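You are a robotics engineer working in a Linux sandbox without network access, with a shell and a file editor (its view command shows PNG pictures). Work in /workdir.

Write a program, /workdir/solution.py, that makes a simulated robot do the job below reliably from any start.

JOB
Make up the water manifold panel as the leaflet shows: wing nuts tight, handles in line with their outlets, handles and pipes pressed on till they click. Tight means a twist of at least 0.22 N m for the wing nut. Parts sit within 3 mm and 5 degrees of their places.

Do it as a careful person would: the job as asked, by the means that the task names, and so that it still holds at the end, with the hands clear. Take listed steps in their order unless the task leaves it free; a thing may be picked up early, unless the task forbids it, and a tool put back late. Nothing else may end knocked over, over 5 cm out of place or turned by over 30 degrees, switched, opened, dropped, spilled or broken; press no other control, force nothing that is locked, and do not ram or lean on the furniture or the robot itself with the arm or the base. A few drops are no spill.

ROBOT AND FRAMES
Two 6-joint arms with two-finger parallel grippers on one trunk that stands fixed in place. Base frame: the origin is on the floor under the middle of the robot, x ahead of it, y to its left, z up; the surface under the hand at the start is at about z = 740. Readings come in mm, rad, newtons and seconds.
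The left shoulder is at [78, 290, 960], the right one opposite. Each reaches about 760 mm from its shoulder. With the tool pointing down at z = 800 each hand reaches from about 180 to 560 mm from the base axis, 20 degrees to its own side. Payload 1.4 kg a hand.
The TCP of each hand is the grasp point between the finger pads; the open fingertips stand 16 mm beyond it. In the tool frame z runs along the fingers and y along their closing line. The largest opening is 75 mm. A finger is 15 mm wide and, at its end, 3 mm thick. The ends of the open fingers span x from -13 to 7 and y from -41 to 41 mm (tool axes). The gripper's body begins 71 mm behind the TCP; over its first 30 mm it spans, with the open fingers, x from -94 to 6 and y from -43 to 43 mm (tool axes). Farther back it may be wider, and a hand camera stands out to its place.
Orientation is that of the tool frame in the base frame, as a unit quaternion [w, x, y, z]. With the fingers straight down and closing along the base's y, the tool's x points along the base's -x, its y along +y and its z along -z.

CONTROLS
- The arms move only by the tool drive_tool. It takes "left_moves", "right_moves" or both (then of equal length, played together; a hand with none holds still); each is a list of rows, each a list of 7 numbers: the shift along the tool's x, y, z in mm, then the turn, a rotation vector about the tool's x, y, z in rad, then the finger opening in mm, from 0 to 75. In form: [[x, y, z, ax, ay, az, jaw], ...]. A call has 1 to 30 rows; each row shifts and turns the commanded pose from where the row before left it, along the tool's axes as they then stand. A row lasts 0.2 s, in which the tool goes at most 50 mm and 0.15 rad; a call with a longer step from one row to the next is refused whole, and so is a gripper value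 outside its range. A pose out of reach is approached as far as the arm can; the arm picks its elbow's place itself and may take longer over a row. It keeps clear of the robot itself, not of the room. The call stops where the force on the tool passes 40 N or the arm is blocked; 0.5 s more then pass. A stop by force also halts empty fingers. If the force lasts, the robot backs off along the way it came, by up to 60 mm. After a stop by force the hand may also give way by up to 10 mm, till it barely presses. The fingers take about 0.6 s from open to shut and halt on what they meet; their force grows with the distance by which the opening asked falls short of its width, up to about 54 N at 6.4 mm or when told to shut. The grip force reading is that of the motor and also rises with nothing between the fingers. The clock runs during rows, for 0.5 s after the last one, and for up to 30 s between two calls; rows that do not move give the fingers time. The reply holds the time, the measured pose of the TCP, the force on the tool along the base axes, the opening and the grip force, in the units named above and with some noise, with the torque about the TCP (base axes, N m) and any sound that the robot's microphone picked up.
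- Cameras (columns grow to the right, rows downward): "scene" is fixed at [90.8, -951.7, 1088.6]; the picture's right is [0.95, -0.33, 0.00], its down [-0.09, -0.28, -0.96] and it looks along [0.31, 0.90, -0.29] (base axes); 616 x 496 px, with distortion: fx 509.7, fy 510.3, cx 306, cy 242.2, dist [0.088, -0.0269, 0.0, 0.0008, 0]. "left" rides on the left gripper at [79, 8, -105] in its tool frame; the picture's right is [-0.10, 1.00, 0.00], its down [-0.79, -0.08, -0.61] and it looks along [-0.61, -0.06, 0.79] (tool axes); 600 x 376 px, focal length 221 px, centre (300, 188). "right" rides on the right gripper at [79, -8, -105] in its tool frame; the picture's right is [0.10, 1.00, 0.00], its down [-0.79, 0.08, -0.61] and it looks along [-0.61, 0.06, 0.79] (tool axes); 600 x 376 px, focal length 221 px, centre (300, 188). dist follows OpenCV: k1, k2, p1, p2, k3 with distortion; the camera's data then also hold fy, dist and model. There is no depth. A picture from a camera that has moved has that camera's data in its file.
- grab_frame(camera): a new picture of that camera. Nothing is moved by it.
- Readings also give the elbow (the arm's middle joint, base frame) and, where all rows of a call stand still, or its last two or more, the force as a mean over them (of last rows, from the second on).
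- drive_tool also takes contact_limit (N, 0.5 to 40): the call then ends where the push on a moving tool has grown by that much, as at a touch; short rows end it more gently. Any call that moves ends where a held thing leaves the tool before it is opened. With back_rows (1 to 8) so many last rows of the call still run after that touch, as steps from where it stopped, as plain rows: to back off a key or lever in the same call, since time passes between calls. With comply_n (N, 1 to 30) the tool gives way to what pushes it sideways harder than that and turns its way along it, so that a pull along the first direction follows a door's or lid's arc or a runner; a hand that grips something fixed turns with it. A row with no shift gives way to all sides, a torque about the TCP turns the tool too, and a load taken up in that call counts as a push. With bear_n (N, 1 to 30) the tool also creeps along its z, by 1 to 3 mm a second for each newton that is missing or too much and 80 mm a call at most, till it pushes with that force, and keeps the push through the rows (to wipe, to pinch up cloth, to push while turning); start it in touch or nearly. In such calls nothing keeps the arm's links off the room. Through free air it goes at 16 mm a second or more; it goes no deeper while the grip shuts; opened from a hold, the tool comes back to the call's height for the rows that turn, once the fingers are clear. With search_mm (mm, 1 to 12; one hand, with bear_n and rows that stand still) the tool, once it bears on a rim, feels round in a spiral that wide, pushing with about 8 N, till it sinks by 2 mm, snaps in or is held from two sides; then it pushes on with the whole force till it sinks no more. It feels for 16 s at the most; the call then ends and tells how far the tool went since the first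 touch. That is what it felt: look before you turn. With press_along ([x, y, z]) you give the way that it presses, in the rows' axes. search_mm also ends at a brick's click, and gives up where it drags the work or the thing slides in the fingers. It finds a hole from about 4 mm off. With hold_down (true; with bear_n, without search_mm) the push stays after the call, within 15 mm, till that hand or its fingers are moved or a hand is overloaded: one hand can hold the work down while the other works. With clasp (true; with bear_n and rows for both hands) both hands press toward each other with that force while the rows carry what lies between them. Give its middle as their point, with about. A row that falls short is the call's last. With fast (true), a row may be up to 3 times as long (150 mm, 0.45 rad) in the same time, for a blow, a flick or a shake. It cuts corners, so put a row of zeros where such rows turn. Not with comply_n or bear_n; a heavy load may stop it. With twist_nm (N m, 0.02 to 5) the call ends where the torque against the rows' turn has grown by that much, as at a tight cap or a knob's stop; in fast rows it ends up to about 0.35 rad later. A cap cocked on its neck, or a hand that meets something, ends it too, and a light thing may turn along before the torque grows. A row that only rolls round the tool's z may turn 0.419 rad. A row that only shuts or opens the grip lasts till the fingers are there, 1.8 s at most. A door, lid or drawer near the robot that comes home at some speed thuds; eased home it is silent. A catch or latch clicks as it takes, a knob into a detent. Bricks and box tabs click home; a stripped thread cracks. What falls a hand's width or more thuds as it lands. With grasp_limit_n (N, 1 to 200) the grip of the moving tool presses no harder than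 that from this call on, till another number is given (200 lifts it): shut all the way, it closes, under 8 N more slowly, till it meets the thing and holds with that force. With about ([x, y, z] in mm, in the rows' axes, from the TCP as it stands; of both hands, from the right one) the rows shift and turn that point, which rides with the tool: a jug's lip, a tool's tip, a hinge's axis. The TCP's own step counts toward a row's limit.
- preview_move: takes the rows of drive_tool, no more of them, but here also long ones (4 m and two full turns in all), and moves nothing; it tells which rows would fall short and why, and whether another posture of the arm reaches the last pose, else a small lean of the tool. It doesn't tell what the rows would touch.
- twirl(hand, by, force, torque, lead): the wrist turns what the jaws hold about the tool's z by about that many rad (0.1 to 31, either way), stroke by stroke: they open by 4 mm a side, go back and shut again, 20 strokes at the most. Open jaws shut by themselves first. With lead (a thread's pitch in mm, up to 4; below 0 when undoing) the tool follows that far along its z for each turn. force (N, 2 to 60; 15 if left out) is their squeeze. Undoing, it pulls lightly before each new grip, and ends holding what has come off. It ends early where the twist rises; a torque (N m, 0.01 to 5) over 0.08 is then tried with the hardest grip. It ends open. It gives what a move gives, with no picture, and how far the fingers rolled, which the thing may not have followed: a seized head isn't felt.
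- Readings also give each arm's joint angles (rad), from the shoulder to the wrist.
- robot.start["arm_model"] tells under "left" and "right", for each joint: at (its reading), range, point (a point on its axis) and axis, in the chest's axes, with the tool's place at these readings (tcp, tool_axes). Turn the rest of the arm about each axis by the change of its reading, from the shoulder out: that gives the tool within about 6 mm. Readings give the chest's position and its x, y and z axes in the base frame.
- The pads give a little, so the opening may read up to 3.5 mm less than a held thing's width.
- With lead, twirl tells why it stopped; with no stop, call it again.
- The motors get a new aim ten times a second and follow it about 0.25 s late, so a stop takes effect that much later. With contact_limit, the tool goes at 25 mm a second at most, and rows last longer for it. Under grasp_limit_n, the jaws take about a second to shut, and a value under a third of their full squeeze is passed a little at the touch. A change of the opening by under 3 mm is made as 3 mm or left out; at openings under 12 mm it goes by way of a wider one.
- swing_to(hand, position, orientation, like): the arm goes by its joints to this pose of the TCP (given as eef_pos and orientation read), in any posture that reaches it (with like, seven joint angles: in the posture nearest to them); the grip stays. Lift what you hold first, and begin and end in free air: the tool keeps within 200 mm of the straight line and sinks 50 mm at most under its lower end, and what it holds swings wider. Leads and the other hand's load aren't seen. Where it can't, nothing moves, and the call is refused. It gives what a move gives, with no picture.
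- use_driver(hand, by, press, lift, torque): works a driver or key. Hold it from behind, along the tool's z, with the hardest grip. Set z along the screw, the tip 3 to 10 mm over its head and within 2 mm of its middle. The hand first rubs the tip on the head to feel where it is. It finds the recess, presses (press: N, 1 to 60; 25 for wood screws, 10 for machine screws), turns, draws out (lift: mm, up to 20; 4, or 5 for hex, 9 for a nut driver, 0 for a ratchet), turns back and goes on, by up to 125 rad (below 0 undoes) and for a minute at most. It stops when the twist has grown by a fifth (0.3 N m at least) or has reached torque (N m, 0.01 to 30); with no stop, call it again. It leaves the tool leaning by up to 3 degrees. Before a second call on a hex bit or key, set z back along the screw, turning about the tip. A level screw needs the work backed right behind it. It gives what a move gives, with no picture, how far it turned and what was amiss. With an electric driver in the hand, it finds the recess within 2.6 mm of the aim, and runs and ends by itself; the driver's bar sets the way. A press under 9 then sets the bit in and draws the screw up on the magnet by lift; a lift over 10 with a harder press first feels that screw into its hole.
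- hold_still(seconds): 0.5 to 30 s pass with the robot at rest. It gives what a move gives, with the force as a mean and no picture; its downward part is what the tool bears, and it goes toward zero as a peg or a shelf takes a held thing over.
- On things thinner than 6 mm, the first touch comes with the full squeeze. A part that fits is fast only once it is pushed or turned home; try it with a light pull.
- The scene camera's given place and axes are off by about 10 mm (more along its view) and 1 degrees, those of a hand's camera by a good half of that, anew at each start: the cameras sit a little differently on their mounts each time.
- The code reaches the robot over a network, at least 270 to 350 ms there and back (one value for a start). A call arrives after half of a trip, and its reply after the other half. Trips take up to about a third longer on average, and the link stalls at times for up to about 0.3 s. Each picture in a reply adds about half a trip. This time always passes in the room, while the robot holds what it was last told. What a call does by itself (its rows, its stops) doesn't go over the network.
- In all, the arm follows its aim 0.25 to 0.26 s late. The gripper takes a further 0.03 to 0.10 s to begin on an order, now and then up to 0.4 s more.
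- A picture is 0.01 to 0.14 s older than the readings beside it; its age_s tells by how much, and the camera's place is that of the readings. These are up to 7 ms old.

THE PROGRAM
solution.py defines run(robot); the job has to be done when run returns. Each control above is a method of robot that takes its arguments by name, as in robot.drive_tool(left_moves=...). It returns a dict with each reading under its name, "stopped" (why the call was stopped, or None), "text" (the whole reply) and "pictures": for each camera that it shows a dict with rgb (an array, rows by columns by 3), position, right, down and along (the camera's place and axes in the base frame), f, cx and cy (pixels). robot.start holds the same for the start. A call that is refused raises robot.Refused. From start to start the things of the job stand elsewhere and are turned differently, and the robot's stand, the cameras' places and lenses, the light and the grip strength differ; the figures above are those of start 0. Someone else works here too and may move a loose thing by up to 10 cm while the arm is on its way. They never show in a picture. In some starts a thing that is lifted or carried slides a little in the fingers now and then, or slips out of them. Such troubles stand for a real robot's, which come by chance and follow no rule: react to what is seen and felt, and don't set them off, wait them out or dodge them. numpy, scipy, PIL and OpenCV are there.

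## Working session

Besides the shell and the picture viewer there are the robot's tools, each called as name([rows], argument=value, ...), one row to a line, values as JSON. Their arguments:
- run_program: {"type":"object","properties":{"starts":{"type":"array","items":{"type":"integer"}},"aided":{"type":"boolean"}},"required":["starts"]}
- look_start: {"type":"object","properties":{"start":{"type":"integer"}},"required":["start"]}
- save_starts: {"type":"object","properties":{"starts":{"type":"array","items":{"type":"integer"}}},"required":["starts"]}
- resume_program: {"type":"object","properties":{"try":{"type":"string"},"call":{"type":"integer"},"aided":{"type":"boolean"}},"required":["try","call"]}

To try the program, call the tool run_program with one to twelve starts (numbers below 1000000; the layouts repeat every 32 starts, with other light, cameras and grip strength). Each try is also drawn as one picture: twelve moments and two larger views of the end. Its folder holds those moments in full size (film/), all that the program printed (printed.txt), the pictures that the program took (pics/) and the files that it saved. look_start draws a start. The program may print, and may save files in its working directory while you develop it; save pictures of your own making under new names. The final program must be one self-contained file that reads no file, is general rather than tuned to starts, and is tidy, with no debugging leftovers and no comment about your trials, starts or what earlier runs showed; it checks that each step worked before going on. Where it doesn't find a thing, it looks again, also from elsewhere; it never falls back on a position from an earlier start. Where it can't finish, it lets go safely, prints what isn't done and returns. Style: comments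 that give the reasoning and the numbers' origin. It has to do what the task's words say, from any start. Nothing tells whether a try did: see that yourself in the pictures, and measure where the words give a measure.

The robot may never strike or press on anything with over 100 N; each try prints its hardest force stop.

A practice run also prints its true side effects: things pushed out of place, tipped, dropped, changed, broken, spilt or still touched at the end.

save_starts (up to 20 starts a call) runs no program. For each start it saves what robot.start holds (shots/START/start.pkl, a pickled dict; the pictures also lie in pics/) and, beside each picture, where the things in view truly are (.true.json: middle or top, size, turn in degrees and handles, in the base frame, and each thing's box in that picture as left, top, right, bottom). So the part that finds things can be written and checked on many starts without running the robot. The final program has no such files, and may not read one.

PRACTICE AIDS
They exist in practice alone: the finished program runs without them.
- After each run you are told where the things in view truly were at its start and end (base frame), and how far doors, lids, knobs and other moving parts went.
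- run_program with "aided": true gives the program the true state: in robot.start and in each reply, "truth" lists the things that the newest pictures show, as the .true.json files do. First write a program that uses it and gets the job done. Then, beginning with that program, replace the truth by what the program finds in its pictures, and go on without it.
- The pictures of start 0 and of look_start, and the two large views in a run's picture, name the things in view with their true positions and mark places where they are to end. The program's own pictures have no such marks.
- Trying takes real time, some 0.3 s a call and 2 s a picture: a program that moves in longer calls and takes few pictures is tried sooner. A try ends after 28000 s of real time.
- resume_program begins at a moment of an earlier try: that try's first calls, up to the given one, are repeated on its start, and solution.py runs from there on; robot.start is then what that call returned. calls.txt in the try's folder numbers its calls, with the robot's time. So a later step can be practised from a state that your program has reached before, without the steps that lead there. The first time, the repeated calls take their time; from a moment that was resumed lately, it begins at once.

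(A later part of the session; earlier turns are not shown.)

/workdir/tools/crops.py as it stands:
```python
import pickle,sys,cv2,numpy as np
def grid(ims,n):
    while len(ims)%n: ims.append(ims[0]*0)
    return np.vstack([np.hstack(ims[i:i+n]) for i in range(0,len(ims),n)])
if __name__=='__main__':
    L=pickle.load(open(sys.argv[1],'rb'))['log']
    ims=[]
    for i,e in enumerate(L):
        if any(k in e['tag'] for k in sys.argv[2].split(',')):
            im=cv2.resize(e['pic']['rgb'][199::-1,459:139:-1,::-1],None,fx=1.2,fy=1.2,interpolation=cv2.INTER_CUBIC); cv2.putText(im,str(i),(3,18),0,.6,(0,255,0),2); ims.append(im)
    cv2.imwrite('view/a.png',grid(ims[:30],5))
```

```bash
cd /workdir; cat src/arm.py src/space.py; cat exp/full.py; cat exp/p12.py
```

```text
# ---------------------------------------------------------------- moving

class Trouble(Exception):
    """A step did not work; the message says how."""


class Slipped(Trouble):
    """What the hand held is gone."""


def tool(azimuth, lean, roll=0):
    """The fingers lean from straight down toward the azimuth, and the hand is rolled about them."""
    return spin(UP, azimuth) @ spin([0, -1, 0], lean) @ spin(UP, roll) @ DOWN


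def poses(R, p):
    T = np.zeros(np.broadcast_shapes(R.shape[:-2], np.shape(p)[:-1]) + (4, 4))
    T[..., :3, :3], T[..., :3, 3], T[..., 3, 3] = R, p, 1
    return T


def moved(T, shift):
    return poses(T[..., :3, :3], T[..., :3, 3] + shift)


def backed(T, way):
    return moved(T, -way * T[..., :3, 2])


def apart(A, B):
    """The distance and the angle between two poses."""
    return np.linalg.norm(A[:3, 3] - B[:3, 3]), np.linalg.norm(rotvec(A[:3, :3].T @ B[:3, :3]))


def blend(A, B, shares):
    v = rotvec(A[:3, :3].T @ B[:3, :3])
    return [pose(A[:3, :3] @ rot(v * t), A[:3, 3] + (B[:3, 3] - A[:3, 3]) * t) for t in shares]


def between(A, B, step, turn):
    """Poses from A to B; the last steps shrink, since a joint that stops from speed overshoots by chance."""
    distance, angle = apart(A, B)
    rows, steps = max(distance / step, angle / turn), [min(1.5 / step, 1)]
    while sum(steps) < rows:
        steps.append(min(steps[-1] * 1.7, 1))
    return blend(A, B, np.cumsum(steps[::-1]) / sum(steps))


class Arm(Limb):
    """Poses given to it are true ones; its aim is the pose last commanded, in the readings' terms."""
    # By how much the aim may lead each joint before it turns, in rad, by the readings. The elbow's
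    # sign is opposite so that, in a tremor, it takes back most of what the shoulder moves the hand.
    FRICTION = np.array([3.5, 9, -10, 12, 12, 14]) / 1000
    SOFT = np.array([3, 2.8, 2.2, 55, 47, 45]) / 1000   # rad by which each joint lags for a N m, likewise
    TREMOR = np.array([3, -2.8, 2.5, -2.1, 1.7, -1.4, 1.1, -0.9, 0])
    CLEAR = 10   # mm that a travelling hand keeps beyond its margins, as it trails and cuts corners

    def __init__(self, world, robot, hand):
        super().__init__(world, robot.start, hand)
        self.robot, self.side = robot, 1 if hand == 'left' else -1
        self.aim, self.jaw = read_pose(robot.start, hand), 75.0
        self.other, self.reply, self.sounds = None, robot.start, ''
        self.hold(None)
        self.rest = np.array([-1.05, -0.2, 1.9, 1.35, np.pi / 2, 0])   # hand down, out at its own side

    @property
    def read(self):
        return self.chain.fk(self.q)

    @property
    def lead(self):
        return self.chain.ik(self.aim)[0] - self.q

    @property
    def column(self):
        return self.chain.point[0], self.T[:3, 3]

    @property
    def parked(self):
        return self.chain.point[0], self.chain.fk(self.rest)[:3, 3]

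    @property
    def force(self):
        return np.linalg.norm(self.reply.get(self.hand + '_mean force', self.reply[self.hand + '_force']))

    def hold(self, part):
        self.held, self.trim = part, 0
        self.bear(0)

    def bear(self, push):
        """From now on the tool is to push straight down with so many N: that counts as a load below zero."""
        self.load, self._T = (self.held.kind.mass if self.held else 0) - push / 9.81, None

    def sag(self, q):
        """By how much the aim must lead each joint to bear the load."""
        p, axes, T = self._joints(q)
        point = carry(T @ self.held.local, self.held.shape.middle[None]) if self.held else T[:3, 3]
        return self.trim + self.SOFT * (np.cross(point - p, 9.81e-3 * self.load * UP) * axes).sum(1)

    def _note(self, reply):
        self.sounds += str(reply.get('heard', ''))
        for arm in self, self.other:
            arm.reply = reply
            arm.set(arm.chain.ik(read_pose(reply, arm.hand))[0], reply[arm.hand + '_opening'])
        return reply['stopped']

    def _call(self, rows, **how):
        return self._note(self.robot.drive_tool(**{self.hand + '_moves': [[*map(float, row), self.jaw] for row in rows]}, **how))

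    def take_aim(self):
        """Names the aim outright, where the tool stands: rows only add to it, and a stop leaves it unknown."""
        aim = self.chain.fk(self.q + self.sag(self.q))
        with suppress(self.robot.Refused):
            self._note(self.robot.swing_to(hand=self.hand, position=aim[:3, 3].tolist(), like=self.reply[self.hand + '_joint angles'],
                                           orientation=np.roll(Rot.from_matrix(aim[:3, :3]).as_quat(), 1).tolist()))
            self.aim = aim

    def drive(self, aims, rest=0, **how):
        """Runs through these aims and rests; returns why it was stopped, if it was."""
        rows, reached = [], [self.aim]
        for a, b in zip([self.aim, *aims], aims):   # a row may go 50 mm and 0.15 rad
            for aim in blend(a, b, np.linspace(0, 1, int(max(np.divide(apart(a, b), (49, 0.149)))) + 2)[1:]):
                step = inv(reached[-1]) @ aim   # the robot takes a row to 0.1 mm; the next one makes up the rest
                rows.append(np.r_[step[:3, 3].round(1), rotvec(step[:3, :3]).round(4)])
                reached.append(reached[-1] @ nudge(np.roll(rows[-1], 3)))
        rows += [np.zeros(6)] * rest
        for first in range(0, len(rows), 30):
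            stopped = self._call(rows[first:first + 30], **how)
            self.aim = reached[:first + 31][-1]
            if stopped:   # the arm falls back to where it was stopped, and about there lies its new aim
                self._call(np.zeros((2, 6)))
                self.aim = self.read
            if self.held is not None and self.jaw == 0 and self.opening < 0.6 * self.held.width - 2:
                raise Slipped('the %s slipped out of the fingers' % self.held.name)
            if stopped:
                return stopped

    def grip(self, opening):
        self.jaw = float(np.clip(opening, 0, 75))
        self.drive([], 2)

    def line(self, T, step=10, rest=1, **how):
        """Goes straight to a pose, keeping the lead that the aim has over the soft joints."""
        return self.drive(between(self.aim, self.chain.fk(self.reading(T) + self.lead), step, 0.1), rest, **how)

    def follow(self, way, **how):
        """Moves along a curve from where it stands; the aim leads each joint by its friction, so that it keeps to it."""
        q = np.array([self.q] + [self.reading(T) for T in way])
        leads = 0.8 * abs(self.FRICTION) * np.tanh(np.gradient(q, axis=0) / 0.004)
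        leads[0] *= 0.5
        return self.drive(self.chain.fk(q + leads), 1, **how)

    def relax(self):
        """Takes the aim back to where the tool is, so that it no longer pushes."""
        T = self.T
        self.bear(0)
        q = self.reading(T)
        if abs((self.q + self.lead - q) / self.FRICTION).max() > 1:
            self.drive(between(self.aim, self.chain.fk(q), 12, 0.1), 1)

    def settle(self, T, shake=3):
        """Goes to a pose exactly: a dying tremor of the aim leaves each joint in the middle of its friction."""
        q = self.reading(T)
        goal = self.chain.fk(q + self.sag(q))
        way = between(self.aim, goal, 6, 0.09) + [goal] * 4
        tremor = np.r_[np.zeros(max(len(way) - len(self.TREMOR), 0)), self.TREMOR.clip(-shake, shake)]
        q = self.chain.ik(np.array(way + [goal] * (len(tremor) - len(way))))[0]
        stopped = self.drive(self.chain.fk(q + np.outer(tremor, self.FRICTION)))
        if stopped:
            raise Trouble('the %s arm was %s' % (self.hand, stopped))

    def line_up(self, T, shake=2.5):
        """Settles in free air till the joints happen to stop right, and learns how a heavy load drags on them."""
        for _ in range(4):
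            self.settle(T, shake)
            self.trim += 0.6 * (self.reading(T) - self.q) * (self.load > 0)
            if np.less(apart(self.T, T), (1.3, 0.017)).all():
                break

    def headroom(self, T, relief):
        """How far the forearm and the wrist's motor, 58 mm across, stay beyond 12 mm over all that is there."""
        F = [self._base() @ F for F in self.chain.frames(self.chain.ik(inv(self._base()) @ T)[0])[2:4]]
        (elbow, joint, motor), (pitch, swing) = self.chain.point[2:5], self.chain.axis[3:5]
        outward = swing * np.sign(swing @ (motor - joint))
        forearm = carry(F[0], joint + np.outer([-0.1, 0, 0.1, 0.2, 0.35], elbow - joint))
        motor = carry(F[1], motor + np.array([(a, b, c) for a in (0, 32) for b in (-15, 15) for c in (-15, 15)]) @ [outward, pitch, np.cross(pitch, swing)])
        return np.minimum((forearm[..., 2] - relief.top(forearm, -2)).min(1) - 50, (motor[..., 2] - relief.top(motor, -1)).min(1) - 27)

    def reaches(self, T, relief):
        """The room to the joints' limits at these poses; below 0 also where the arm comes too low,
        or where the fingers' roots, which the robot reckons as wide open, come near its stand."""
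        room = self.room(T)
        roots = carry(inv(self._base()) @ T, np.array([(x, y, -62) for x in (-92, 6) for y in (-68, 68)]))
        room[(roots[..., ::2] < np.add(relief.STAND, 5)).all(2).any(1)] = -1
        near = np.nonzero(room > 0)[0]
        room[near[self.headroom(T[near], relief) < 0]] = -1
        return room

    def clearance(self, T, relief):
        """How far the arm and what it holds stay beyond their margins at each of these poses."""
        clear = (relief.gap(carry(T.astype('f4'), skin(max(self.opening, self.jaw))), 1) - SKIN_MARGIN).min(1)
        if self.held is not None:
            clear = np.minimum(clear, relief.gap(carry(T @ self.held.local, self.held.shape.points), 1).min(1) - 2)
        return np.minimum(clear, self.headroom(T, relief) + 5)

    def way_out(self, q, relief):
        """Joint angles along the straight line by which the hand gets from q into free air: back, or up with a load."""
        T, way = self.true(q), np.arange(0, 80, 3)
        T = moved(T, np.outer(way, -T[:3, 2] if self.held is None else UP))
        clear, room = self.clearance(T, relief), self.room(T)
        able = np.cumprod((clear > min(clear[0], 3) - 1.5) & (room > min(room[0], 0.03) - 0.01))
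        last = np.where(able, clear.clip(None, self.CLEAR) - way / 50, -99).argmax()
        return self.chain.ik(inv(self._base()) @ T[:last + 1])[0] - self._bend(q)

    def way_to(self, q, relief):
        """A free way to q in three legs: out, across by the joints with the shoulder raised as needed, and in.

        Returns the joint angles along it and the share of full speed at each, or None."""
        out, into = self.way_out(self.q, relief), self.way_out(q, relief)[::-1]
        t, ways = np.linspace(0, 1, 121)[:, None], []
        for lift, early in [(0, 0)] + [(lift, early) for lift in (0.06, 0.15, 0.3, 0.5) for early in (0, 0.15)]:
            along = np.clip((t - early) / (1 - 2 * early), 0, 1)
            way = out[-1] + (into[0] - out[-1]) * along
            way[:, 1] -= lift * np.sin(np.pi * np.minimum(np.minimum(t, 1 - t) * 2, 0.5))[:, 0]
            T = self._base() @ self.chain.fk(way + self._bend(self.q) * (1 - along) + self._bend(q) * along)
            clear = self.clearance(T, relief)
            ends, gone = clear[[0, -1]], np.linalg.norm(T[:, None, :3, 3] - T[[0, -1], :3, 3], axis=2)
            if (clear > (np.minimum(ends, 3) - 1.5 + gone / 20).min(1).clip(None, 4)).all():
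                spare = (clear - (ends - 1.5 + gone / 3).min(1).clip(None, self.CLEAR)).min()
                ways.append((spare - lift, way, clear))
                if spare >= 0:
                    break
        if ways:
            _, way, clear = max(ways, key=lambda way: way[0])
            pace = np.r_[[0.25] * len(out), np.interp(clear, [3, self.CLEAR + 2], [0.3, 1]), [0.25] * len(into)]
            return np.vstack([out, way, into]), pace

    def go(self, T, relief, rest=3):
        """Takes the hand through free air to a pose."""
        self.take_aim()
        q = self.reading(T)
        plan = self.way_to(q, relief)
        if plan is None:
            raise Trouble('no free way for the %s arm' % self.hand)
        way, pace = plan
        A = self.chain.fk(way)
        turns = np.arccos(np.clip((np.einsum('nij,nij->n', A[1:, :3, :3], A[:-1, :3, :3]) - 1) / 2, -1, 1))
        steps = np.r_[0, np.maximum(np.linalg.norm(np.diff(A[:, :3, 3], axis=0), axis=1) / 36, turns / 0.13)] + 1e-6
        gone = np.cumsum(steps)   # in rows at full speed; the pace takes about three rows to change
        rows = np.cumsum(steps / (pace + 0.45 * abs(gone - gone[:, None])).min(1))
        way += self.lead + np.outer(gone / gone[-1], self.sag(q) - self.lead)
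        at = np.linspace(0, rows[-1], int(rows[-1]) + 2)[1:]
        stopped = self.drive(self.chain.fk(np.array([np.interp(at, rows, joint) for joint in way.T]).T), rest)
        # Friction alone reads up to about 15 N; more than that, with the aim well ahead, is a touch.
        if self.force > 17 and abs((self.lead - self.sag(q)) / self.FRICTION).max() > 2.5:
            self.relax()
            stopped = 'it touched something'
        if stopped or apart(self.T, T)[0] > 25:
            raise Trouble('the %s arm fell short: %s' % (self.hand, stopped))

    def picture(self):
        reply = self.robot.grab_frame(camera=self.hand)
        self.sounds += str(reply.get('heard', ''))
        view = View(self, reply['pictures'][self.hand])
        self.set(view.q)
        self.age()
        return view


# ---------------------------------------------------------------- free space

def _hand_points():
    """Points on the hand's skin, the side to which the jaws move each, and the margin that each wants."""
    sections = np.vstack([FINGER, [-61, -92, 5, 2.7, 31]])
    rows = []
    for z in (15.5, 13, 10, 6, 2, -3, -8, -14, -20, -27, -34, -40, -47, -54, -61):
        x0, x1, y0, y1 = (np.interp(-z, -sections[:, 0], column) for column in sections.T[1:])
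        outline = [(x, y) for x in np.linspace(x0, x1, int((x1 - x0) / (7 - z / 8)) + 2) for y in (y0, y1)]
        outline += [(x0, y) for y in np.linspace(y0, y1, int((y1 - y0) / 12) + 2)[1:-1]]   # no valve stem may slip between
        rows += [(x, side * y, z, side) for x, y in outline for side in (1, -1)]
    rows += [(x, y, -71, 0) for x in np.linspace(-94, 6, 7) for y in np.linspace(-43, 43, 7) if abs(x + 44) > 40 or y % 43 == 0]
    rows += [(x, y, z, 0) for z in (-86, -101) for x in np.linspace(-94, 6, 6) for y in np.linspace(-46, 46, 6) if max(abs(x + 44), abs(y)) > 45]
    rows += [(x, y, -110, 0) for x in (18, 32, 46, 60) for y in (-9, 9)]   # the camera's stalk, and the camera
    rows += [(92 + x, y, -116 + z, 0) for x, z in ((-17, 0), (-9, 15), (9, 15), (17, 0), (5, -17)) for y in (-17, 0, 17)]
    rows += [(38 * np.cos(a) - 44, 38 * np.sin(a), z, 0) for z in (-120, -145, -170, -198) for a in np.arange(10) * np.pi / 5]   # its motor
    rows = np.array(rows, 'f4')
    # The hand is placed by its tips to about a millimetre, and turned to about three degrees.
    return rows[:, :3], rows[:, 3:] * np.array([0, 0.5, 0], 'f4'), (1 + np.hypot(rows[:, 0] - 1, rows[:, 2] - 15.5) / 17).clip(0, 10)


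SKIN, SKIN_OPENS, SKIN_MARGIN = _hand_points()


def skin(opening):
    return SKIN + SKIN_OPENS * np.asarray(opening, 'f4')[..., None, None]


class Relief:
    """The room as a map of heights on a 1 mm grid, as one arm has to mind it."""
    CORNER, SIZE = np.array([0, -850]), (950, 1500)
    STEPS = np.array([0, 1, 2, 4, 7, 11, 17, 24], 'f4')   # the map is also kept widened by so many mm
    STAND = 165, 862   # the front edge and the top of the plate that carries the arms, by preview_move

    def __init__(self, things, posts=()):
        height = self.height = np.full(self.SIZE, BENCH_Z, 'f4')
        height[:self.STAND[0], 350:1350] = self.STAND[1]
        for thing in things:
            for solid in thing.shape.solids * (not thing.rough):
                self._draw(solid, thing.T)
        for p in posts:   # the other arm's foot and hand
            self._draw(rod(NONE, 2, p[:2], 125, 0, 1400), np.eye(4))
        maps = [height]
        for r in range(int(self.STEPS[-1])):
            height = cv2.dilate(height, cv2.getStructuringElement(cv2.MORPH_RECT if r % 3 == 1 else cv2.MORPH_CROSS, (3, 3)))
            if r + 1 in self.STEPS:
                maps.append(height)
        self.maps = np.array(maps).reshape(len(maps), -1)

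    def _draw(self, solid, T):
        corners, normals = carry(T, solid.corners) - np.append(self.CORNER, 0), solid.normals @ T[:3, :3].T
        low, high = (np.clip(c[:2], 0, self.SIZE).astype(int) for c in (corners.min(0), corners.max(0) + 2))
        patch, up = self.height[low[0]:high[0], low[1]:high[1]], normals[:, 2] > 0.1
        if patch.size:
            hull = cv2.convexHull(np.rint((corners[:, :2] - low)[:, ::-1] * 8).astype('i4'))
            covered = cv2.fillConvexPoly(np.zeros(patch.shape, 'u1'), hull, 1, shift=3) > 0
            x, y = (np.arange(low[k], high[k]) + self.CORNER[k] - T[k, 3] for k in (0, 1))
            faces = [(d - n[0] * x[:, None] - n[1] * y) / n[2] for n, d in zip(normals[up], solid.offsets[up])]
            np.maximum(patch, np.min(faces, 0) + T[2, 3], out=patch, where=covered)

    def cells(self, p):
        i = np.rint(p[..., :2] - self.CORNER).astype('i4')
        return i[..., 0].clip(0, self.SIZE[0] - 1) * self.SIZE[1] + i[..., 1].clip(0, self.SIZE[1] - 1)

    def top(self, p, step=0):
        return self.maps[step][self.cells(p)]

    def gap(self, p, below=2):
        """About how far points are from what stands there; at rest a gap below counts double, as heights are surer."""
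        cells, gap = self.cells(p), -99
        for r, heights in zip(self.STEPS, self.maps):
            gap = np.maximum(gap, np.minimum(r + 0.5, below * (p[..., 2] - heights[cells])))
        return gap

    def slack(self, T, opening):
        """The hand's least gap at each of these poses, as a multiple of the margin that it wants."""
        T, slack = T.astype('f4'), np.zeros(len(T))
        opening = np.broadcast_to(opening, len(T))
        for i in range(0, len(T), 500):
            part = slice(i, i + 500)
            slack[part] = (self.gap(carry(T[part], skin(opening[part]))) / SKIN_MARGIN).min(1)
        return slack

    def hides(self, eyes, p, own=25, step=4):
        """Whether something stands between each eye and its point; so many mm at the point are its own."""
        way = (eyes - p)[:, None]
        shares = (np.arange(own, 200, 3)[:, None] / np.linalg.norm(way, axis=2, keepdims=True)).clip(0, 1)
        steps = eyes[:, None] - way * (1 - shares)
        return (self.top(steps, step) > steps[..., 2]).any(1)
_print = print; SEAT = [None]; NSTEP = [0]; TROUBLES = []
def rel(b, part):
    """truth of the part in the true panel's frame (middle), yaw and tilt"""
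    T = b.robot.truth or []; P = [t for t in T if 'panel' in t['name']]
    if P: b.true_panel = P[0]
    if not hasattr(b, 'true_panel'): return ''
    P = b.true_panel; words = part.name.split(); c = [t for t in T if all(w in t['name'] for w in words)]
    if not c: return ''
    R = spin(UP, np.radians(P['yaw'] + 90)); mine = carry(inv(b.panel.T), part.middle[None])[0]
    f = lambda t: (np.array(t['centre']) - [*P['centre'][:2], 772]) @ R
    t = min(c, key=lambda t: np.linalg.norm(f(t) - mine))
    return 'true-est %s yaw %d tilt %d' % ((f(t) - mine).round(1), (t['yaw'] - P['yaw'] + 90) % 180 - 90, t['tilt']) if np.linalg.norm(f(t) - mine) < 30 else 'true?'
def ms(b, part, seat): s, t, y = b.miss(part, seat); return '%s t%.1f y%.1f' % (s.round(1), t, y)
def job_hooks():
    global print
    def print(*a):
        say('PRINT', *a); TROUBLES.append(' '.join(map(str, a)).replace('Trouble: ', '')[:70])
    NOTE.append(lambda b, arm: (ms(b, arm.held, SEAT[0]) + ' ' + rel(b, arm.held)) if arm.held is not None and SEAT[0] is not None else rel(b, WATCH[0] or arm.held) if WATCH[0] or arm.held else '')
    @hook(Job, 'attempt')
    def _(f, b, step, *a):
        say('STEP', step.__name__, *[getattr(x, 'name', '') for x in a[:1]]); ok = f(b, step, *a)
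        if ok and step.__name__ != 'park': NSTEP[0] += 1; mark(b, '%02d' % NSTEP[0])
        dump()
        if len(TROUBLES) >= MOST[0] or os.path.exists('/workdir/STOP') or os.path.exists('STOP'): raise KeyboardInterrupt
        return ok
    @hook(Hands, 'route')
    def _(f, b, part, *a):
        t = time.time(); r = f(b, part, *a)
        say('ROUTE', part.name, part.middle.round(), 'tilt %.0f cost %.1f' % (np.degrees(np.arccos(part.T[2, 2].clip(-1, 1))), r.cost), r.arm.hand, 'w', part.kind.width[r.way], 'd', part.kind.depth[r.way], 'lean', np.degrees([lean_of(part.T @ r.pick), lean_of(r.target @ r.hold)]).round(), 'goal', r.goal, r.target[:3, 3].round(), '%.0fs' % (time.time() - t)); return r
    @hook(Hands, 'shove')
    def _(f, b, part): say('SHOVE', part.name, part.middle.round()); f(b, part); say('SHOVED', part.middle.round())
    @hook(Hands, 'take')
    def _(f, b, r): SEAT[0] = None; ROUTE[0] = r; f(b, r); ROUTE[0] = None
    @hook(Arm, 'grip')
    def _(f, a, o):
        r = ROUTE[0]; e = err(a.T, r.part.T @ r.pick) if r and o == 0 else None; f(a, o)
        if e is not None: say(' grip', e, a.opening)
    @hook(Hands, 'offer')
    def _(f, b, arm, seat, mouth): SEAT[0] = seat; f(b, arm, seat, mouth)
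    @hook(Arm, 'settle')
    def _(f, a, T, shake=3):
        f(a, T, shake)
        if shake < 2: say(' down' if shake else ' press', ms(BENCH[0], a.held, SEAT[0]) if SEAT[0] is not None and a.held else err(a.T, T), 'push %.0f' % (((a.held.kind.mass if a.held else 0) - a.load) * 9.81), 'F', a.reply.get(a.hand + '_mean force', a.reply[a.hand + '_force']), a.sounds)
        else: say(' settle', a.hand[0], err(a.T, T), 'lead', ((a.lead - a.sag(a.q)) * 1000).round(), *(['trim', (a.trim * np.ones(6) * 1000).round()] if a.load > 0 else []))
    @hook(Arm, 'take_aim')
    def _(f, a):
        T, t = a.T, a.reply['time']; f(a)
        if apart(T, a.T)[0] > 3 or a.reply['time'] == t: say(' AIM moved', err(a.T, T), a.reply['time'] - t)
    @hook(Job, 'check')
    def _(f, b, part, seat, *a): say('CHECK', part.name, ms(b, part, seat), rel(b, part)); f(b, part, seat, *a)
    @hook(Job, 'plan_stroke')
    def _(f, b, nut, snug):
        p = f(b, nut, snug); PLAN[0] = '%s w%.0f d%.0f lean %.0f plan %.2f' % (p[0].hand[0], nut.kind.width[p[1]], nut.kind.depth[p[1]], np.degrees(lean_of(nut.T @ p[2])), p[3][-1]); return p
    @hook(Job, 'stroke')
    def _(f, b, nut, snug):
        FOLLOW[0] = ''; out = f(b, nut, snug); say('STROKE', PLAN[0], out, 'z %.1f' % (inv(b.panel.T) @ nut.T)[2, 3], FOLLOW[0]); return out
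    @hook(Arm, 'follow')
    def _(f, a, way, **how):
        out = f(a, way, **how); FOLLOW[0] += ' %.0fN/%.2f' % (np.linalg.norm(a.reply[a.hand + '_force']), a.reply[a.hand + '_ft_torque'][2]); return out
MOST = [14]; RESUME = [None]; ROUTE = [None]; PLAN = [None]; FOLLOW = ['']
MORE.append(job_hooks)
def experiment(robot):
    try:
        if RESUME[0]: NSTEP[0] = int(RESUME[0][-6:-4]); resumed(robot, RESUME[0], Job).build()
        else: RUN(robot)
    except KeyboardInterrupt: _print('ABORTED')
    finally: _print(len(TROUBLES) - 1, 'troubles:', '; '.join(TROUBLES[:6] + TROUBLES[6:][-2:]))
def p12():
    @hook(Job, 'tighten')
    def _(f, b, nut): nut.tight = True
    @hook(Job, 'press')
    def _(f, b, arm, local, place, depth):
        if arm.held is not None and len(TROUBLES) < 9:
            b.lower(arm, local, place, 1, 4, 4, 0); return 'snap' in arm.sounds
        say('POKE', arm.hand, 'lean %.0f' % np.degrees(lean_of(arm.T)), 'x up %.2f' % arm.T[2, 0]); POKE[0] = local, place
        out = f(b, arm, local, place, depth); POKE[0] = None; return out
    @hook(Arm, 'settle')
    def _(f, a, T, shake=3):
        f(a, T, shake)
        if POKE[0]: say('   at', ((a.T @ POKE[0][0] - POKE[0][1])[:3, 3]).round(1))
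    @hook(Job, 'press_home')
    def _(f, b, arm, seat):
        part = arm.held; f(b, arm, seat); say('HOME', part.name, ms(b, part, seat), rel(b, part))
POKE = [None]
MORE.append(p12)
```

```bash
cd /workdir; grep -l "has not clicked" runs/*/trace.txt; grep -c "has not clicked" runs/02[3-8]*/trace.txt; ls tools; cat tools/tr.sh; sed -n 1,60p tools/cases.py; grep -n "PRINT" runs/028_start5/trace.txt
```

```text
runs/023_start0/trace.txt
runs/025_start15/trace.txt
runs/027_start15/trace.txt
runs/027_start24/trace.txt
runs/027_start5/trace.txt
runs/023_start0/trace.txt:1
runs/023_start16/trace.txt:0
runs/023_start2/trace.txt:0
runs/023_start28/trace.txt:0
runs/024_start0/trace.txt:0
runs/024_start7/trace.txt:0
runs/025_start15/trace.txt:2
runs/025_start16/trace.txt:0
runs/025_start28/trace.txt:0
runs/025_start5/trace.txt:0
runs/026_start0/trace.txt:0
runs/026_start13/trace.txt:0
runs/026_start24/trace.txt:0
runs/026_start28/trace.txt:0
runs/027_start15/trace.txt:1
runs/027_start16/trace.txt:0
runs/027_start24/trace.txt:1
runs/027_start5/trace.txt:5
runs/028_start24/trace.txt:0
runs/028_start5/trace.txt:0
runs/028_start6/trace.txt:0
runs/028_start8/trace.txt:0
cases.py
closefit.py
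cover.py
crops.py
drift.py
drift2.py
drift3.py
ed.py
grips.py
inhand.py
leads.py
lg.py
ls_truth.py
mk.sh
off.py
ortho.py
plantest.py
refine.py
sfm.py
shapefit.py
shapes0.py
shovetest.py
slides.py
summ.py
tab.py
tr.sh
trackp.py
work_old.txt
yawtest.py
yawtest2.py
#!/bin/sh
# tr.sh run from to [width] [grep -v pattern]
awk -v a=$2 -v b=$3 '{n=substr($1,2)+0} n>=a&&n<=b' /workdir/runs/$1/trace.txt | grep -v "${5:-zzzz}" | sed 's/^\[\([0-9]*\) [0-9]*s\] */\1 /; s/  */ /g; s/true-est/te/' | cut -c1-${4:-150}
exec(open("/workdir/tools/cover.py").read().split("if __na"+"me")[0])
def draw(b,p,label):
    r=b.relief(); r2=b.relief(but=[p]); c=(p.middle[:2]-r.CORNER).astype(int); s=np.s_[max(c[0]-110,0):c[0]+110,c[1]-110:c[1]+110]
    h=r.height[s]; im=cv2.applyColorMap(((h-740)*2.4).clip(0,255).astype('u1'),cv2.COLORMAP_TURBO); im[r2.height[s]<h]=255
    im=cv2.resize(im[::-1,::-1],(330,330),interpolation=cv2.INTER_NEAREST); cv2.putText(im,label,(3,14),0,.45,(255,255,255),1); return im
def load(b,c):
    n,stage,k,T=c[:4]; p=case(b,n,stage,k); p.put(T,0); return p
def diag(b,p):
    out=[]
    for a in b.arms:
        o=picks(a,b.relief(a.other.parked),b.relief(a.other.parked,[p]),p); out.append('%s %.1f'%(a.hand[0],min(c for c,_ in o)))
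    return ' '.join(out)
if __name__=='__main__':
    b=Dry(Fake(0)); R=pickle.load(open('view/cover1.pkl','rb')); ims=[]
    for i,c in enumerate(R):
        if not c[4] and c[1]!=1: p=load(b,c); d=diag(b,p); ims.append(draw(b,p,'%d %s %s'%(i,short(p),p.middle[:2].round())));  cv2.putText(ims[-1],d,(3,322),0,.45,(255,255,255),1)
    for n,k,pt in((5,'bar',[484,-560]),(15,'red handle',[550,-515])):
        setup(b,n); build(b,1 if k=='bar' else 3); p=min([p for p in b.parts if k in p.name],key=lambda p:np.linalg.norm(p.middle[:2]-pt)); d=diag(b,p); ims.append(draw(b,p,'S%d %s'%(n,p.middle[:2].round()))); cv2.putText(ims[-1],d,(3,322),0,.45,(255,255,255),1)
    cv2.imwrite('view/a.png',grid(ims,5))
158:[208 566s] PRINT Trouble: I find no way to grip the clamp bar and put it in place
165:[218 600s] PRINT Trouble: the clamp bar lies otherwise than I planned for
176:[229 617s] PRINT Trouble: the grip on the clamp bar reads 8.3 mm
187:[245 695s] PRINT Trouble: I find no way to grip the clamp bar and put it in place
201:[261 777s] PRINT Trouble: the grip on the clamp bar reads 0.0 mm
212:[279 874s] PRINT Trouble: I find no way to grip the clamp bar and put it in place
504:[612 1746s] PRINT Trouble: the red handle has turned out of line
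552:[681 1894s] PRINT Trouble: the red handle has turned out of line
574:[710 1968s] PRINT Trouble: the red handle has turned out of line
954:[1068 3071s] PRINT The panel is made up.
955:[1068 3072s] PRINT calls 1068 secs 3072 cpu 475
```

```bash
cd /workdir; cat exp/debug.py; cat tools/plantest.py; cat tools/off.py | head -70
```

```text
# ---- development only
import pickle, time, os, sys, traceback, copy
np.set_printoptions(suppress=True, linewidth=200, precision=2)
LOG = dict(views=[], calls=[]); T0 = time.time(); NCALL = [0]; VERBOSE = [0]; START = [None]; BENCH = [None]
def say(*a):
    s = '[%d %.0fs] ' % (NCALL[0], time.time() - T0) + ' '.join(str(x) for x in a)
    open('trace.txt', 'a').write(s + '\n')
def err(A, B):
    return np.r_[A[:3, 3] - B[:3, 3], np.degrees(rotvec(A[:3, :3] @ B[:3, :3].T))].round(1)
class Spy:
    def __init__(s, r): s.r = r; s.start = r.start; s.Refused = r.Refused; s.truth = r.start.get('truth')
    def __getattr__(s, n):
        f = getattr(s.r, n)
        def g(**k):
            NCALL[0] += 1; out = f(**k)
            if out.get('truth'): s.truth = out['truth']
            LOG['calls'].append((NCALL[0], n, k, {a: b for a, b in out.items() if a not in ('pictures', 'text')}))
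            if n != 'grab_frame':
                h = k.get('hand') or ('left' if 'left_moves' in k else 'right')
                extra = [l for l in out['text'].split('\n') if not l.startswith(('time', 'left', 'right', 'chest', 'stopped')) and 'so far' not in l]
                if VERBOSE[0] or out['stopped'] or extra:
                    say('   ', len(k.get(h + '_moves', [])), {a: b for a, b in k.items() if 'moves' not in a}, out.get(h + '_eef_pos'), 'F', out.get(h + '_mean force', out.get(h + '_force')), 'M', out.get(h + '_ft_torque'), 'o', out.get(h + '_opening'), (out['stopped'] or '')[:80], extra or '')
            return out
        return g
def state(b):
    m = b.world.members
    return dict(P=b.world.P.copy(), m=[{k: (('ref', m.index(v)) if any(v is x for x in m) else v) for k, v in t.__dict__.items()
        if k in ('local', 'carrier', 'error', 'q', 'q_seen', 'load', 'balance', 'aim', 'jaw', 'held', 'mount', 'seat', 'opening', 'way', 'width', 'cornered', 'stops', 'presses', 'home', 'trim', 'misses', 'tight', 'stalls')} for t in m], leaflet=b.leaflet.local.copy())
def restore(b, s):
    if 'leaflet' in s: b.leaflet.local = s['leaflet']
    m = b.world.members; b.world.P = s['P'].copy() if 'P' in s else b.world.P
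    for t, d in zip(m, s['m']):
        for k, v in d.items():
            if k not in ('opening',): setattr(t, k, m[v[1]] if isinstance(v, tuple) and len(v) and isinstance(v[0], str) and v[0] == 'ref' else v)
        if 'opening' in d: t.set(t.q, d['opening'])
def mark(b, name):
    say('MARK', name); pickle.dump(dict(state(b), call=NCALL[0], start=START[0]), open('mark_%s.pkl' % name, 'wb'))
def short(t): return ''.join(w[:3] for w in t.name.split()[:2])
def hook(cls, name):
    def deco(g):
        f = getattr(cls, name); setattr(cls, name, lambda s, *a, **k: g(f, s, *a, **k))
    return deco
def log_view(b, v):
    st = state(b); del st['P']; LOG['views'].append(dict(copy.deepcopy(st), call=NCALL[0], hand=v.limb.hand, report={b.world.members.index(t): r for t, r in v.report.items()})); v.index = len(LOG['views']) - 1
def hooks():
    @hook(Lookout, '__init__')
    def _(f, b, robot): f(b, robot); BENCH[0] = b
    @hook(View, 'anchor')
    def _(f, v, thing):
        f(v, thing); b = BENCH[0]; log_view(b, v); arm = v.limb
        say(' look', v.index, arm.hand[0], ' '.join('%s %.2f' % (short(t), q) for t, (q, n) in v.report.items() if n > 25 and (q < .45 and t.name != 'fingers' or t is arm.held or t is b.panel or t is WATCH[0])), *[f(b, arm) for f in NOTE])
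    @hook(Lookout, 'look')
    def _(f, b, arm, watch=None, *a, **k): WATCH[0] = watch; return f(b, arm, watch, *a, **k)
    @hook(Search, 'share')
    def _(f, s, T):
        q = f(s, T); say(' search', s.kind.name, s.point.round(), '->', carry(T, s.kind.shape.middle[None])[0].round(), 'tilt %.0f' % np.degrees(np.arccos(T[2, 2].clip(-1, 1))), '%.2f' % q); return q
    for name in MORE: name()
WATCH = [None]; MORE = []; NOTE = []
def dump(): LOG['start'] = START[0]; pickle.dump(LOG, open('log.pkl', 'wb'))
RUN = run
def run(robot):
    r = Spy(robot); START[0] = robot.start; hooks()
    try: experiment(r)
    except Exception: print(traceback.format_exc()[-300:]); say(traceback.format_exc())
    dump(); print('calls', NCALL[0], 'secs', round(time.time() - T0), 'cpu', round(time.process_time()))
def resumed(robot, path, cls):
    s = pickle.load(open(path, 'rb')); now = robot.start; robot.start = START[0] = s['start']; b = cls(robot); restore(b, s); NCALL[0] = s['call']; b.surveyed = True
    return b
def truth(b, word, near):
    c = [t for t in b.robot.truth or [] if word in t['name']]
    if not c: return None
    t = min(c, key=lambda t: np.linalg.norm(np.array(t['centre']) - near)); return t['centre'], t['yaw'], t['tilt']
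exec(open("/workdir/tools/lg.py").read().split("if __na"+"me")[0])
def truth_of(n):
    out={}
    for f in sorted(glob.glob(f'shots/{n}/pics/*.true.json')):
        for t in json.load(open(f))['things']: out[(t['name'],tuple(t['centre']))]=t
    return list(out.values())
Zr=lambda a: rot(UP*np.radians(a))
def true_pose(t):
    n,p,y=t['name'],np.array(t['centre']),t['yaw']; col=RED if 'red' in n or 'hot' in n else BLUE
    if 'panel' in n: return 'panel',pose(Zr(y+90),[*p[:2],BOARD_Z])
    if 'manifold' in n: k=1 if col==RED else -1; R=Zr(y+90*k); return n,pose(R,[*(p-R@[36*k,6.3,0])[:2],773])
    if 'bar' in n: return n,pose(Zr(y+90),[*p[:2],754])
    if 'handle' in n: R=Zr(y+90)@rot([np.radians(t['tilt']),0,0]); return n.replace('valve ',''),pose(R,p-R@[0,0,9])
    if 'nut' in n: R=Zr(y)@rot([np.radians(t['tilt']),0,0]); return n,pose(R,p-R@[0,0,10])
    return n.replace(' stub',''),pose(None,p-[0,0,45])
class Fake:
    Refused=KeyError
    def __init__(s,n): s.start=pickle.load(open(f'shots/{n}/start.pkl','rb'))
def setup(b,n):
    tr=[true_pose(t) for t in truth_of(n)]; left=list(b.parts); c=spread(UP,.01,.01,1,1)
    for p in b.parts: p.local=None; p.carrier=None; p.seat=None; p.tight=False; p.misses=0; p.cornered=False
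    rp=sorted([T[:3,3] for m,T in tr if m=='red pipe'],key=lambda p:p[0]); d=rp[-1]-rp[0]; R=rot(UP*np.arctan2(d[1],d[0]))
    b.tray.put(pose(R,rp[0]-R@[5,-346,0]),c); b.leaflet.local[0,3]=211
    for m,T in tr:
        if m=='panel': b.panel.put(T,c)
        elif 'pipe' not in m: p=[p for p in left if p.name==m][0]; left.remove(p); p.put(T,c)
    for s,col in ((1,BLUE),(-1,RED)):
        for p,(x,y) in zip(b.pipes[col],RACK): p.put(b.tray.T@pose(None,[x,s*y,0]),c)
OUT=[]
class Dry(Job):
    def review(s,p):
        if p.local is None: raise Trouble('hidden')
    def take(s,r):
        OUT.append('%s%.0f%s%d>%d'%(short(r.part)[-3:-2].upper(),r.cost,r.arm.hand[0],np.degrees(lean_of(r.part.T@r.pick)),np.degrees(lean_of(r.target@r.hold)))+('' if r.goal is not None else '~')) if r.cost>LIMIT else 0
        r.part.lay(r.settled,s.panel,.01,.01,1,1); s.moving=r.part
    def set_down(s,*a): pass
    def shove(s,p): OUT.append('(shove)')
    def set_aside(s,p): super().set_aside(p); OUT.append('(aside)')
    def offer(s,arm,seat,m): s.moving.seat=seat; raise StopIteration
    def tighten(s,nut):
        nut.tight=True
        tot=0;n=0
        while tot<13*np.pi and n<8:
            arm,way,grip,turns=s.plan_stroke(nut,n>2); nut.lay(s.on_stud(nut,turns[-1]),s.panel,.01,.01,1,1); tot+=turns[-1]; n+=1
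            if n==3: nut.local[2,3]=53
        OUT.append('[%s %.1f w%d l%d]'%(arm.hand[0],tot/n,nut.kind.width[way],np.degrees(lean_of(nut.T@grip))))
if __name__=='__main__':
  b=None; LIMIT=float(sys.argv[2])
  for n in eval(sys.argv[1]):
    if n==14: continue
    if b is None: b=Dry(Fake(n))
    setup(b,n); OUT.clear(); t=time.time()
    b.surveyed=True; bad=[]
    while True:
        step,parts=b.to_do()
        if not parts: break
        p=parts[0]
        try: step(p)
        except StopIteration: pass
        except Trouble as e:
            if 'hidden' not in str(e): OUT.append('!!!%s %s %s'%(step.__name__,p.name,p.middle.round()))
            p.seat=pose(None,[999,0,0]); p.tight=True
    print(n,b.panel.T[:2,3].round(),'%.0fs'%(time.time()-t),' '.join(OUT),flush=True)
import sys,pickle,time,os
os.chdir('/workdir'); sys.path.insert(0,'tools')
for f in ('head','kin','solid','shapes','world','find'): exec(compile(open(f'src/{f}.py').read(),f'src/{f}.py','exec'))
from crops import grid
np.set_printoptions(suppress=True,linewidth=200,precision=3)
def unpack(p): return {**p,'rgb':cv2.imdecode(p['rgb'],1)}
def load(run):
    D=pickle.load(open(f'runs/{run}/log.pkl','rb')); st=D['start']; st['pictures']={k:unpack(v) for k,v in st['pictures'].items()}
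    return st,D['log']
def overlay(w,v,s=3,things=None,crop=None):
    things=things or [t for t in w.things() if t.name!='palm']
    e=Edges(v,things,[t for t in w.things() if t not in things],3); im=cv2.resize(v.rgb[...,::-1],None,fx=s,fy=s,interpolation=cv2.INTER_CUBIC)
    im=(255*(im/255)**.75).astype('u1')
    if len(e.uv):
        o,sc=e.pick(np.zeros(len(e.uv)),np.ones(len(e.uv)))
        for u,a,b in zip(e.uv,o,sc): cv2.circle(im,tuple(((u+.5)*s).astype(int)),0 if s<3 else 1,(255,0,255) if abs(a)>1 else (0,255,0) if b>.3 else (0,255,255),-1)
    if crop: im=im[crop[1]*s:crop[3]*s,crop[0]*s:crop[2]*s]
    return im[::-1,::-1].copy()
def replay(run,verbose=True,each=None,fingers=False):
    st,L=load(run); w=World(); limbs={h:Limb(w,st,h) for h in('left','right')}
    panel=Thing(w,'panel',panel_shape()); tray=Thing(w,'tray',tray_shape()); Z=lambda a:rot(UP*np.radians(a)); big=[panel]; rest=[]
    for t in st['truth']:
        n,p,y=t['name'],np.array(t['centre']),t['yaw']; col=RED if 'red' in n or 'hot' in n else BLUE
        if 'panel' in n: P=pose(Z(y+90),[*p[:2],772]); rest.append((tray,pose(Z(y+90),[*p[:2],754])))
        elif 'manifold' in n: k=1 if col==RED else -1; R=Z(y+90*k); rest.append((Thing(w,n,manifold_shape(col)),pose(R,[*(p-R@[36*k,6.3,0])[:2],773])))
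        elif 'bar' in n: rest.append((Thing(w,n,bar_shape()),pose(Z(y+90),[*p[:2],754])))
        elif 'handle' in n and t['tilt'] in(0,180): R=Z(y+90)@rot([np.radians(t['tilt']),0,0]); rest.append((Thing(w,n,handle_shape(col)),pose(R,p-R@[0,0,9])))
        elif 'nut' in n and t['tilt'] in(0,90): R=Z(y)@rot([np.radians(t['tilt']),0,0]); rest.append((Thing(w,n,nut_shape()),pose(R,p-R@[0,0,10])))
    for s,col in((1,BLUE),(-1,RED)):
        for x,y in RACK: rest.append((Thing(w,'pipe',pipe_shape(col)),P@pose(None,[x,s*y,-18])))
    V=[]; seen=set()
    for i,e in enumerate(L):
        a=limbs[e['hand']]
        for h,b in limbs.items(): b.set(np.array(e['r'][h+'_joint angles'])[Chain.REAL],e['r'][h+'_opening'])
        if 'other' in e: b=limbs['right']; b.set(View(b,unpack(e['other'])).q)
        v=View(a,unpack(e['pic'])); a.set(v.q); a.age(); t0=time.time(); s=find_strips(v)
        if e['tag']=='first' and fingers: w.fit(v,[a.fingers],3,32)
        if not s and e['hand'] not in seen: continue
        seen.add(e['hand'])
        if panel.local is None:
            d=s[0]-s[1]; panel.put(pose(rot(UP*np.arctan2(d[1],d[0])),(s[0]+s[1])/2-UP*4),spread(UP,.2,.001,40,.1))
        elif s and e['tag'] in('first','panel'): pin(w,v,panel,[[108.2,0,4],[-108.2,0,4]],s,4)
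        rep=w.fit(v,[t for t in w.things() if t.name not in('palm',) and (fingers or t.name!='fingers')],rounds=3 if i<8 else 2)
        if len(V)==3:
            for t,T in rest: t.put(panel.T@inv(P)@T,spread(T[2,:3],.03,.002,2,.3))
        V.append(v); w.even_out(v)
        if verbose: print(i,e['hand'],e['tag'],bool(s),'%.2fs'%(time.time()-t0),' '.join('%s %.2f'%(t.name[:5],q) for t,(q,n) in rep.items() if n>60 and t.name[:3] in('pan','tra','hot','col','fin')))
        if each: each(i,e,w,v,rep)
    return w,limbs,panel,rest,P
if __name__=='__main__':
    w,limbs,panel,rest,P=replay(sys.argv[1])
    for a in limbs.values(): print(a.error.reshape(5,6))
    for t,T in rest: d=inv(panel.T@inv(P)@T)@t.T; print(t.name,d[:3,3].round(1),np.degrees(rotvec(d[:3,:3])).round(1))
```

```bash
cd /workdir; sh tools/tr.sh 028_start5 190 290 170 "settle\|down"; echo; sh tools/tr.sh 027_start5 0 9999 150 | grep -B8 -A1 "has not clicked" | grep -v "look" | tail -60
```

```text
190 look 52 r pan 0.81 clabar 0.77 [ 1.8 0.1 29.4] t0.6 y-0.1 te [ 1.8 -0.9 -0.3] yaw 0 tilt 1
195 look 53 r pan 0.78 clabar 0.78 [ 2.6 0.1 28.3] t0.6 y-0.0 te [ 1. -0.9 -0.2] yaw 0 tilt 1
200 look 54 r pan 0.72 clabar 0.84 [ 2.8 0.3 28.9] t0.6 y-0.0 te [ 1.8 -1.3 0.2] yaw 0 tilt 1
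203 look 55 r pan 0.81 clabar 0.80 [-0.5 0.5 15.9] t0.1 y-0.2 te [ 2.2 -0.2 0.2] yaw 0 tilt 0
208 look 56 r pan 0.81 clabar 0.88 te [-0.1 -0.2 -0.1] yaw 0 tilt 0
208 CHECK clamp bar [-0.2 0.7 0.2] t0.3 y0.1 te [-0.1 -0.2 -0.1] yaw 0 tilt 0
208 MARK 04
208 STEP fit_bar clamp bar
208 PRINT Trouble: I find no way to grip the clamp bar and put it in place
208 STEP fit_bar clamp bar
212 look 57 r clabar 0.36 
215 look 58 r pan 0.85 tra 0.27 redpip 0.23 redpip 0.12 redhan 0.31 clabar 0.44 
215 search clamp bar [ 488. -563. 760.] -> [ 486. -562. 764.] tilt 169 0.61
215 ROUTE clamp bar [ 486. -562. 764.] tilt 169 cost 14.6 right w 16 d 12.5 lean [28. 30.] goal 0 [503. -94. 812.] 12s
218 look 59 r pan 0.85 tra 0.17 clabar 0.76 te [-3.5 -1.4 -3.6] yaw -4 tilt 0
218 PRINT Trouble: the clamp bar lies otherwise than I planned for
218 STEP fit_bar clamp bar
219 ROUTE clamp bar [ 485. -562. 764.] tilt 174 cost 6.8 right w 16 d 11.0 lean [22. 10.] goal 0 [503. -94. 812.] 2s
222 look 60 r pan 0.82 clabar 0.82 te [-4.3 -1. -4.5] yaw -4 tilt 0
224 look 61 r pan 0.89 clabar 0.80 te [-5.2 -0.9 -5.1] yaw -4 tilt 0
229 grip [ 1. -0.6 0.4 -0.2 0. -0. ] 8.3
229 PRINT Trouble: the grip on the clamp bar reads 8.3 mm
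229 STEP fit_bar clamp bar
234 look 62 r pan 0.83 redhan 0.19 redhan 0.16 clabar 0.25 winnut 0.41 
237 look 63 r redhan 0.04 clabar 0.40 
237 search clamp bar [ 483. -562. 765.] -> [ 489. -565. 761.] tilt 75 0.61
237 SHOVE clamp bar [ 489. -565. 761.]
240 look 64 r redhan 0.34 clabar 0.36 winnut 0.40 
242 look 65 r winnut 0.41 
245 SHOVED [ 500. -559. 763.]
245 PRINT Trouble: I find no way to grip the clamp bar and put it in place
245 STEP fit_bar clamp bar
248 look 66 r redhan 0.26 redhan 0.16 winnut 0.35 
251 look 67 r pan 0.78 redpip 0.35 blupip 0.30 redhan 0.36 clabar 0.37 
251 search red handle [ 422. -505. 764.] -> [ 422. -507. 762.] tilt 0 0.57
251 ROUTE clamp bar [ 494. -562. 763.] tilt 86 cost 14.9 right w 12 d 12.5 lean [20. 50.] goal None [ 466. -416. 763.] 15s
254 look 68 r pan 0.71 tra 0.23 clabar 0.57 winnut 0.36 te [-3.9 0.2 -2.6] yaw -5 tilt 0
256 look 69 r pan 0.86 tra 0.16 clabar 0.60 te [-3.9 0.5 -2.6] yaw -5 tilt 0
261 grip [-8.7 2.6 2.7 0.5 1.8 -0.5] 0.0
261 PRINT Trouble: the grip on the clamp bar reads 0.0 mm
261 STEP fit_bar clamp bar
267 look 70 r pan 0.81 redhan 0.15 clabar 0.23 
270 look 71 r redhan 0.21 clabar 0.22 
270 search clamp bar [ 494. -560. 763.] -> [ 498. -565. 760.] tilt 180 0.75
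270 SHOVE clamp bar [ 498. -565. 760.]
273 look 72 r pan 0.72 
275 look 73 r pan 0.83 
279 SHOVED [ 438. -559. 760.]
279 PRINT Trouble: I find no way to grip the clamp bar and put it in place
279 STEP fit_bar clamp bar
282 look 74 r pan 0.76 tra 0.36 winnut 0.40 
285 look 75 r tra 0.37 redhan 0.35 
285 search red handle [ 421. -506. 763.] -> [ 421. -506. 763.] tilt 0 0.57
285 ROUTE clamp bar [ 432. -559. 760.] tilt 179 cost 8.3 right w 16 d 11.0 lean [40. 40.] goal 0 [503. -94. 812.] 12s
288 look 76 r pan 0.69 tra 0.45 colman 0.42 clabar 0.89 te [ 0.2 -1.7 -0.3] yaw -1 tilt 0
290 look 77 r pan 0.81 tra 0.41 redhan 0.36 clabar 0.88 winnut 0.42 te [ 0.2 -1.6 -0.3] yaw -1 tilt 0

1004 press [ 2.1 -1.3 7.5] t0.3 y0.1 push 14 F [-4.96, -1.47, 15.02] 
1005 press [ 1. -0.5 7.2] t0.2 y0.1 push 14 F [-5.21, -1.21, 17.04] 
1006 press [3.8 0.4 2. ] t0.9 y0.1 push 21 F [-3.84, -0.18, 23.58] 
1007 press [ 3.8 0.5 -1.7] t0.8 y0.1 push 21 F [-3.3, -0.39, 24.07] 
1008 press [ 3.5 -0.1 -4.9] t0.7 y0.3 push 21 F [-4.33, -0.91, 25.61] 
1009 press [ 1.7 -0.9 -7.1] t0.4 y0.2 push 21 F [-3.03, -0.48, 24.53] 
1010 press [ 1.5 -0.7 -10.3] t0.5 y0.2 push 21 F [-3.59, -0.54, 24.46] 
1014 PRINT Trouble: the blue pipe has not clicked
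1014 STEP fit_pipe red pipe
--
1163 press [-1. -1.1 0.2] t0.1 y-0.3 push 7 F [-1.44, -0.33, 4.26] 
1164 press [-1.5 -1.2 -0.6] t0.2 y-0.3 push 7 F [2.27, 0.68, 8.22] 
1165 press [-1. -0.2 -1.7] t0.4 y-0.2 push 14 F [-0.04, 0.46, 15.55] 
1166 press [-1.2 -0.3 -2.1] t0.5 y-0.3 push 14 F [-0.19, 0.25, 17.03] 
1167 press [ 1.4 -0.1 -5.1] t0.5 y-0.3 push 21 F [-4.83, -1.38, 21.9] 
1168 press [ 2. -0.2 -7.1] t0.6 y-0.3 push 21 F [-3.22, -0.76, 24.64] 
1169 press [ 2. -0.3 -8.4] t0.6 y-0.2 push 21 F [-3.14, -0.82, 24.98] 
1173 PRINT Trouble: the blue pipe has not clicked
1173 STEP fit_pipe blue pipe
--
1204 press [-0.9 0. 0.2] t0.4 y-0.2 push 7 F [-3.09, -0.87, 8.47] 
1205 press [-0.4 -0. -0.9] t0.2 y-0.2 push 14 F [-4.99, -1.07, 15.36] 
1206 press [-0.5 -0. -1.1] t0.2 y-0.2 push 14 F [-2.14, -0.74, 17.27] 
1207 press [ 2.4 0.4 -4.6] t0.4 y-0.2 push 21 F [-2.14, -0.6, 23.09] 
1208 press [ 2.2 0.5 -5.6] t0.3 y-0.2 push 21 F [-2.97, -0.9, 24.88] 
1209 press [ 2.9 -0.2 -7.5] t0.5 y-0.1 push 21 F [-5.39, -1.66, 24.27] 
1210 press [ 3. 0.5 -9.6] t0.5 y-0.1 push 21 F [-5.14, -1.48, 24.54] 
1214 PRINT Trouble: the blue pipe has not clicked
1214 STEP fit_pipe blue pipe
--
1249 press [-0.9 -0.8 0.5] t0.2 y0.0 push 7 F [4.65, 1.21, 4.51] 
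1250 press [-1. -0.8 -0.4] t0.3 y0.0 push 7 F [4.35, 1.45, 8.39] 
1251 press [-0.6 -0.6 -1.7] t0.1 y0.0 push 14 F [-2.15, -0.53, 14.61] 
1252 press [-0.7 -0.5 -2.1] t0.2 y0.0 push 14 F [0.17, 0.21, 16.7] 
1253 press [ 1.9 -0.1 -5.3] t0.8 y-0.0 push 21 F [-4.89, -1.49, 22.34] 
1254 press [ 2.5 -0. -7. ] t0.8 y0.1 push 21 F [-2.59, -1.13, 24.96] 
1255 press [ 2.5 0.2 -8.5] t0.8 y-0.0 push 21 F [-3.06, -0.99, 25.09] 
1259 PRINT Trouble: the blue pipe has not clicked
1259 STEP fit_pipe blue pipe
--
1293 press [0.3 0.1 2.5] t0.1 y0.3 push 7 F [-4.97, -1.5, 9.8] 
1294 press [0. 0.9 1.9] t0.2 y0.3 push 7 F [-5.18, -1.38, 8.92] 
1295 press [ 0.5 -0.3 -0.4] t0.1 y0.3 push 14 F [-4.4, -1.22, 13.68] 
1296 press [ 0.1 -0.3 -1. ] t0.0 y0.2 push 14 F [-1.39, -0.65, 17.57] 
1297 press [ 2.7 0.5 -4.3] t0.3 y0.3 push 21 F [-2.65, -0.53, 23.08] 
1298 press [ 2.7 1.1 -7.6] t0.5 y0.1 push 21 F [-3.91, -1.02, 24.18] 
1299 press [ 3.1 0.2 -10.6] t0.6 y0.2 push 21 F [-3.96, -1.25, 25.48] 
1303 PRINT Trouble: the blue pipe has not clicked
1303 STEP fit_pipe blue pipe
```

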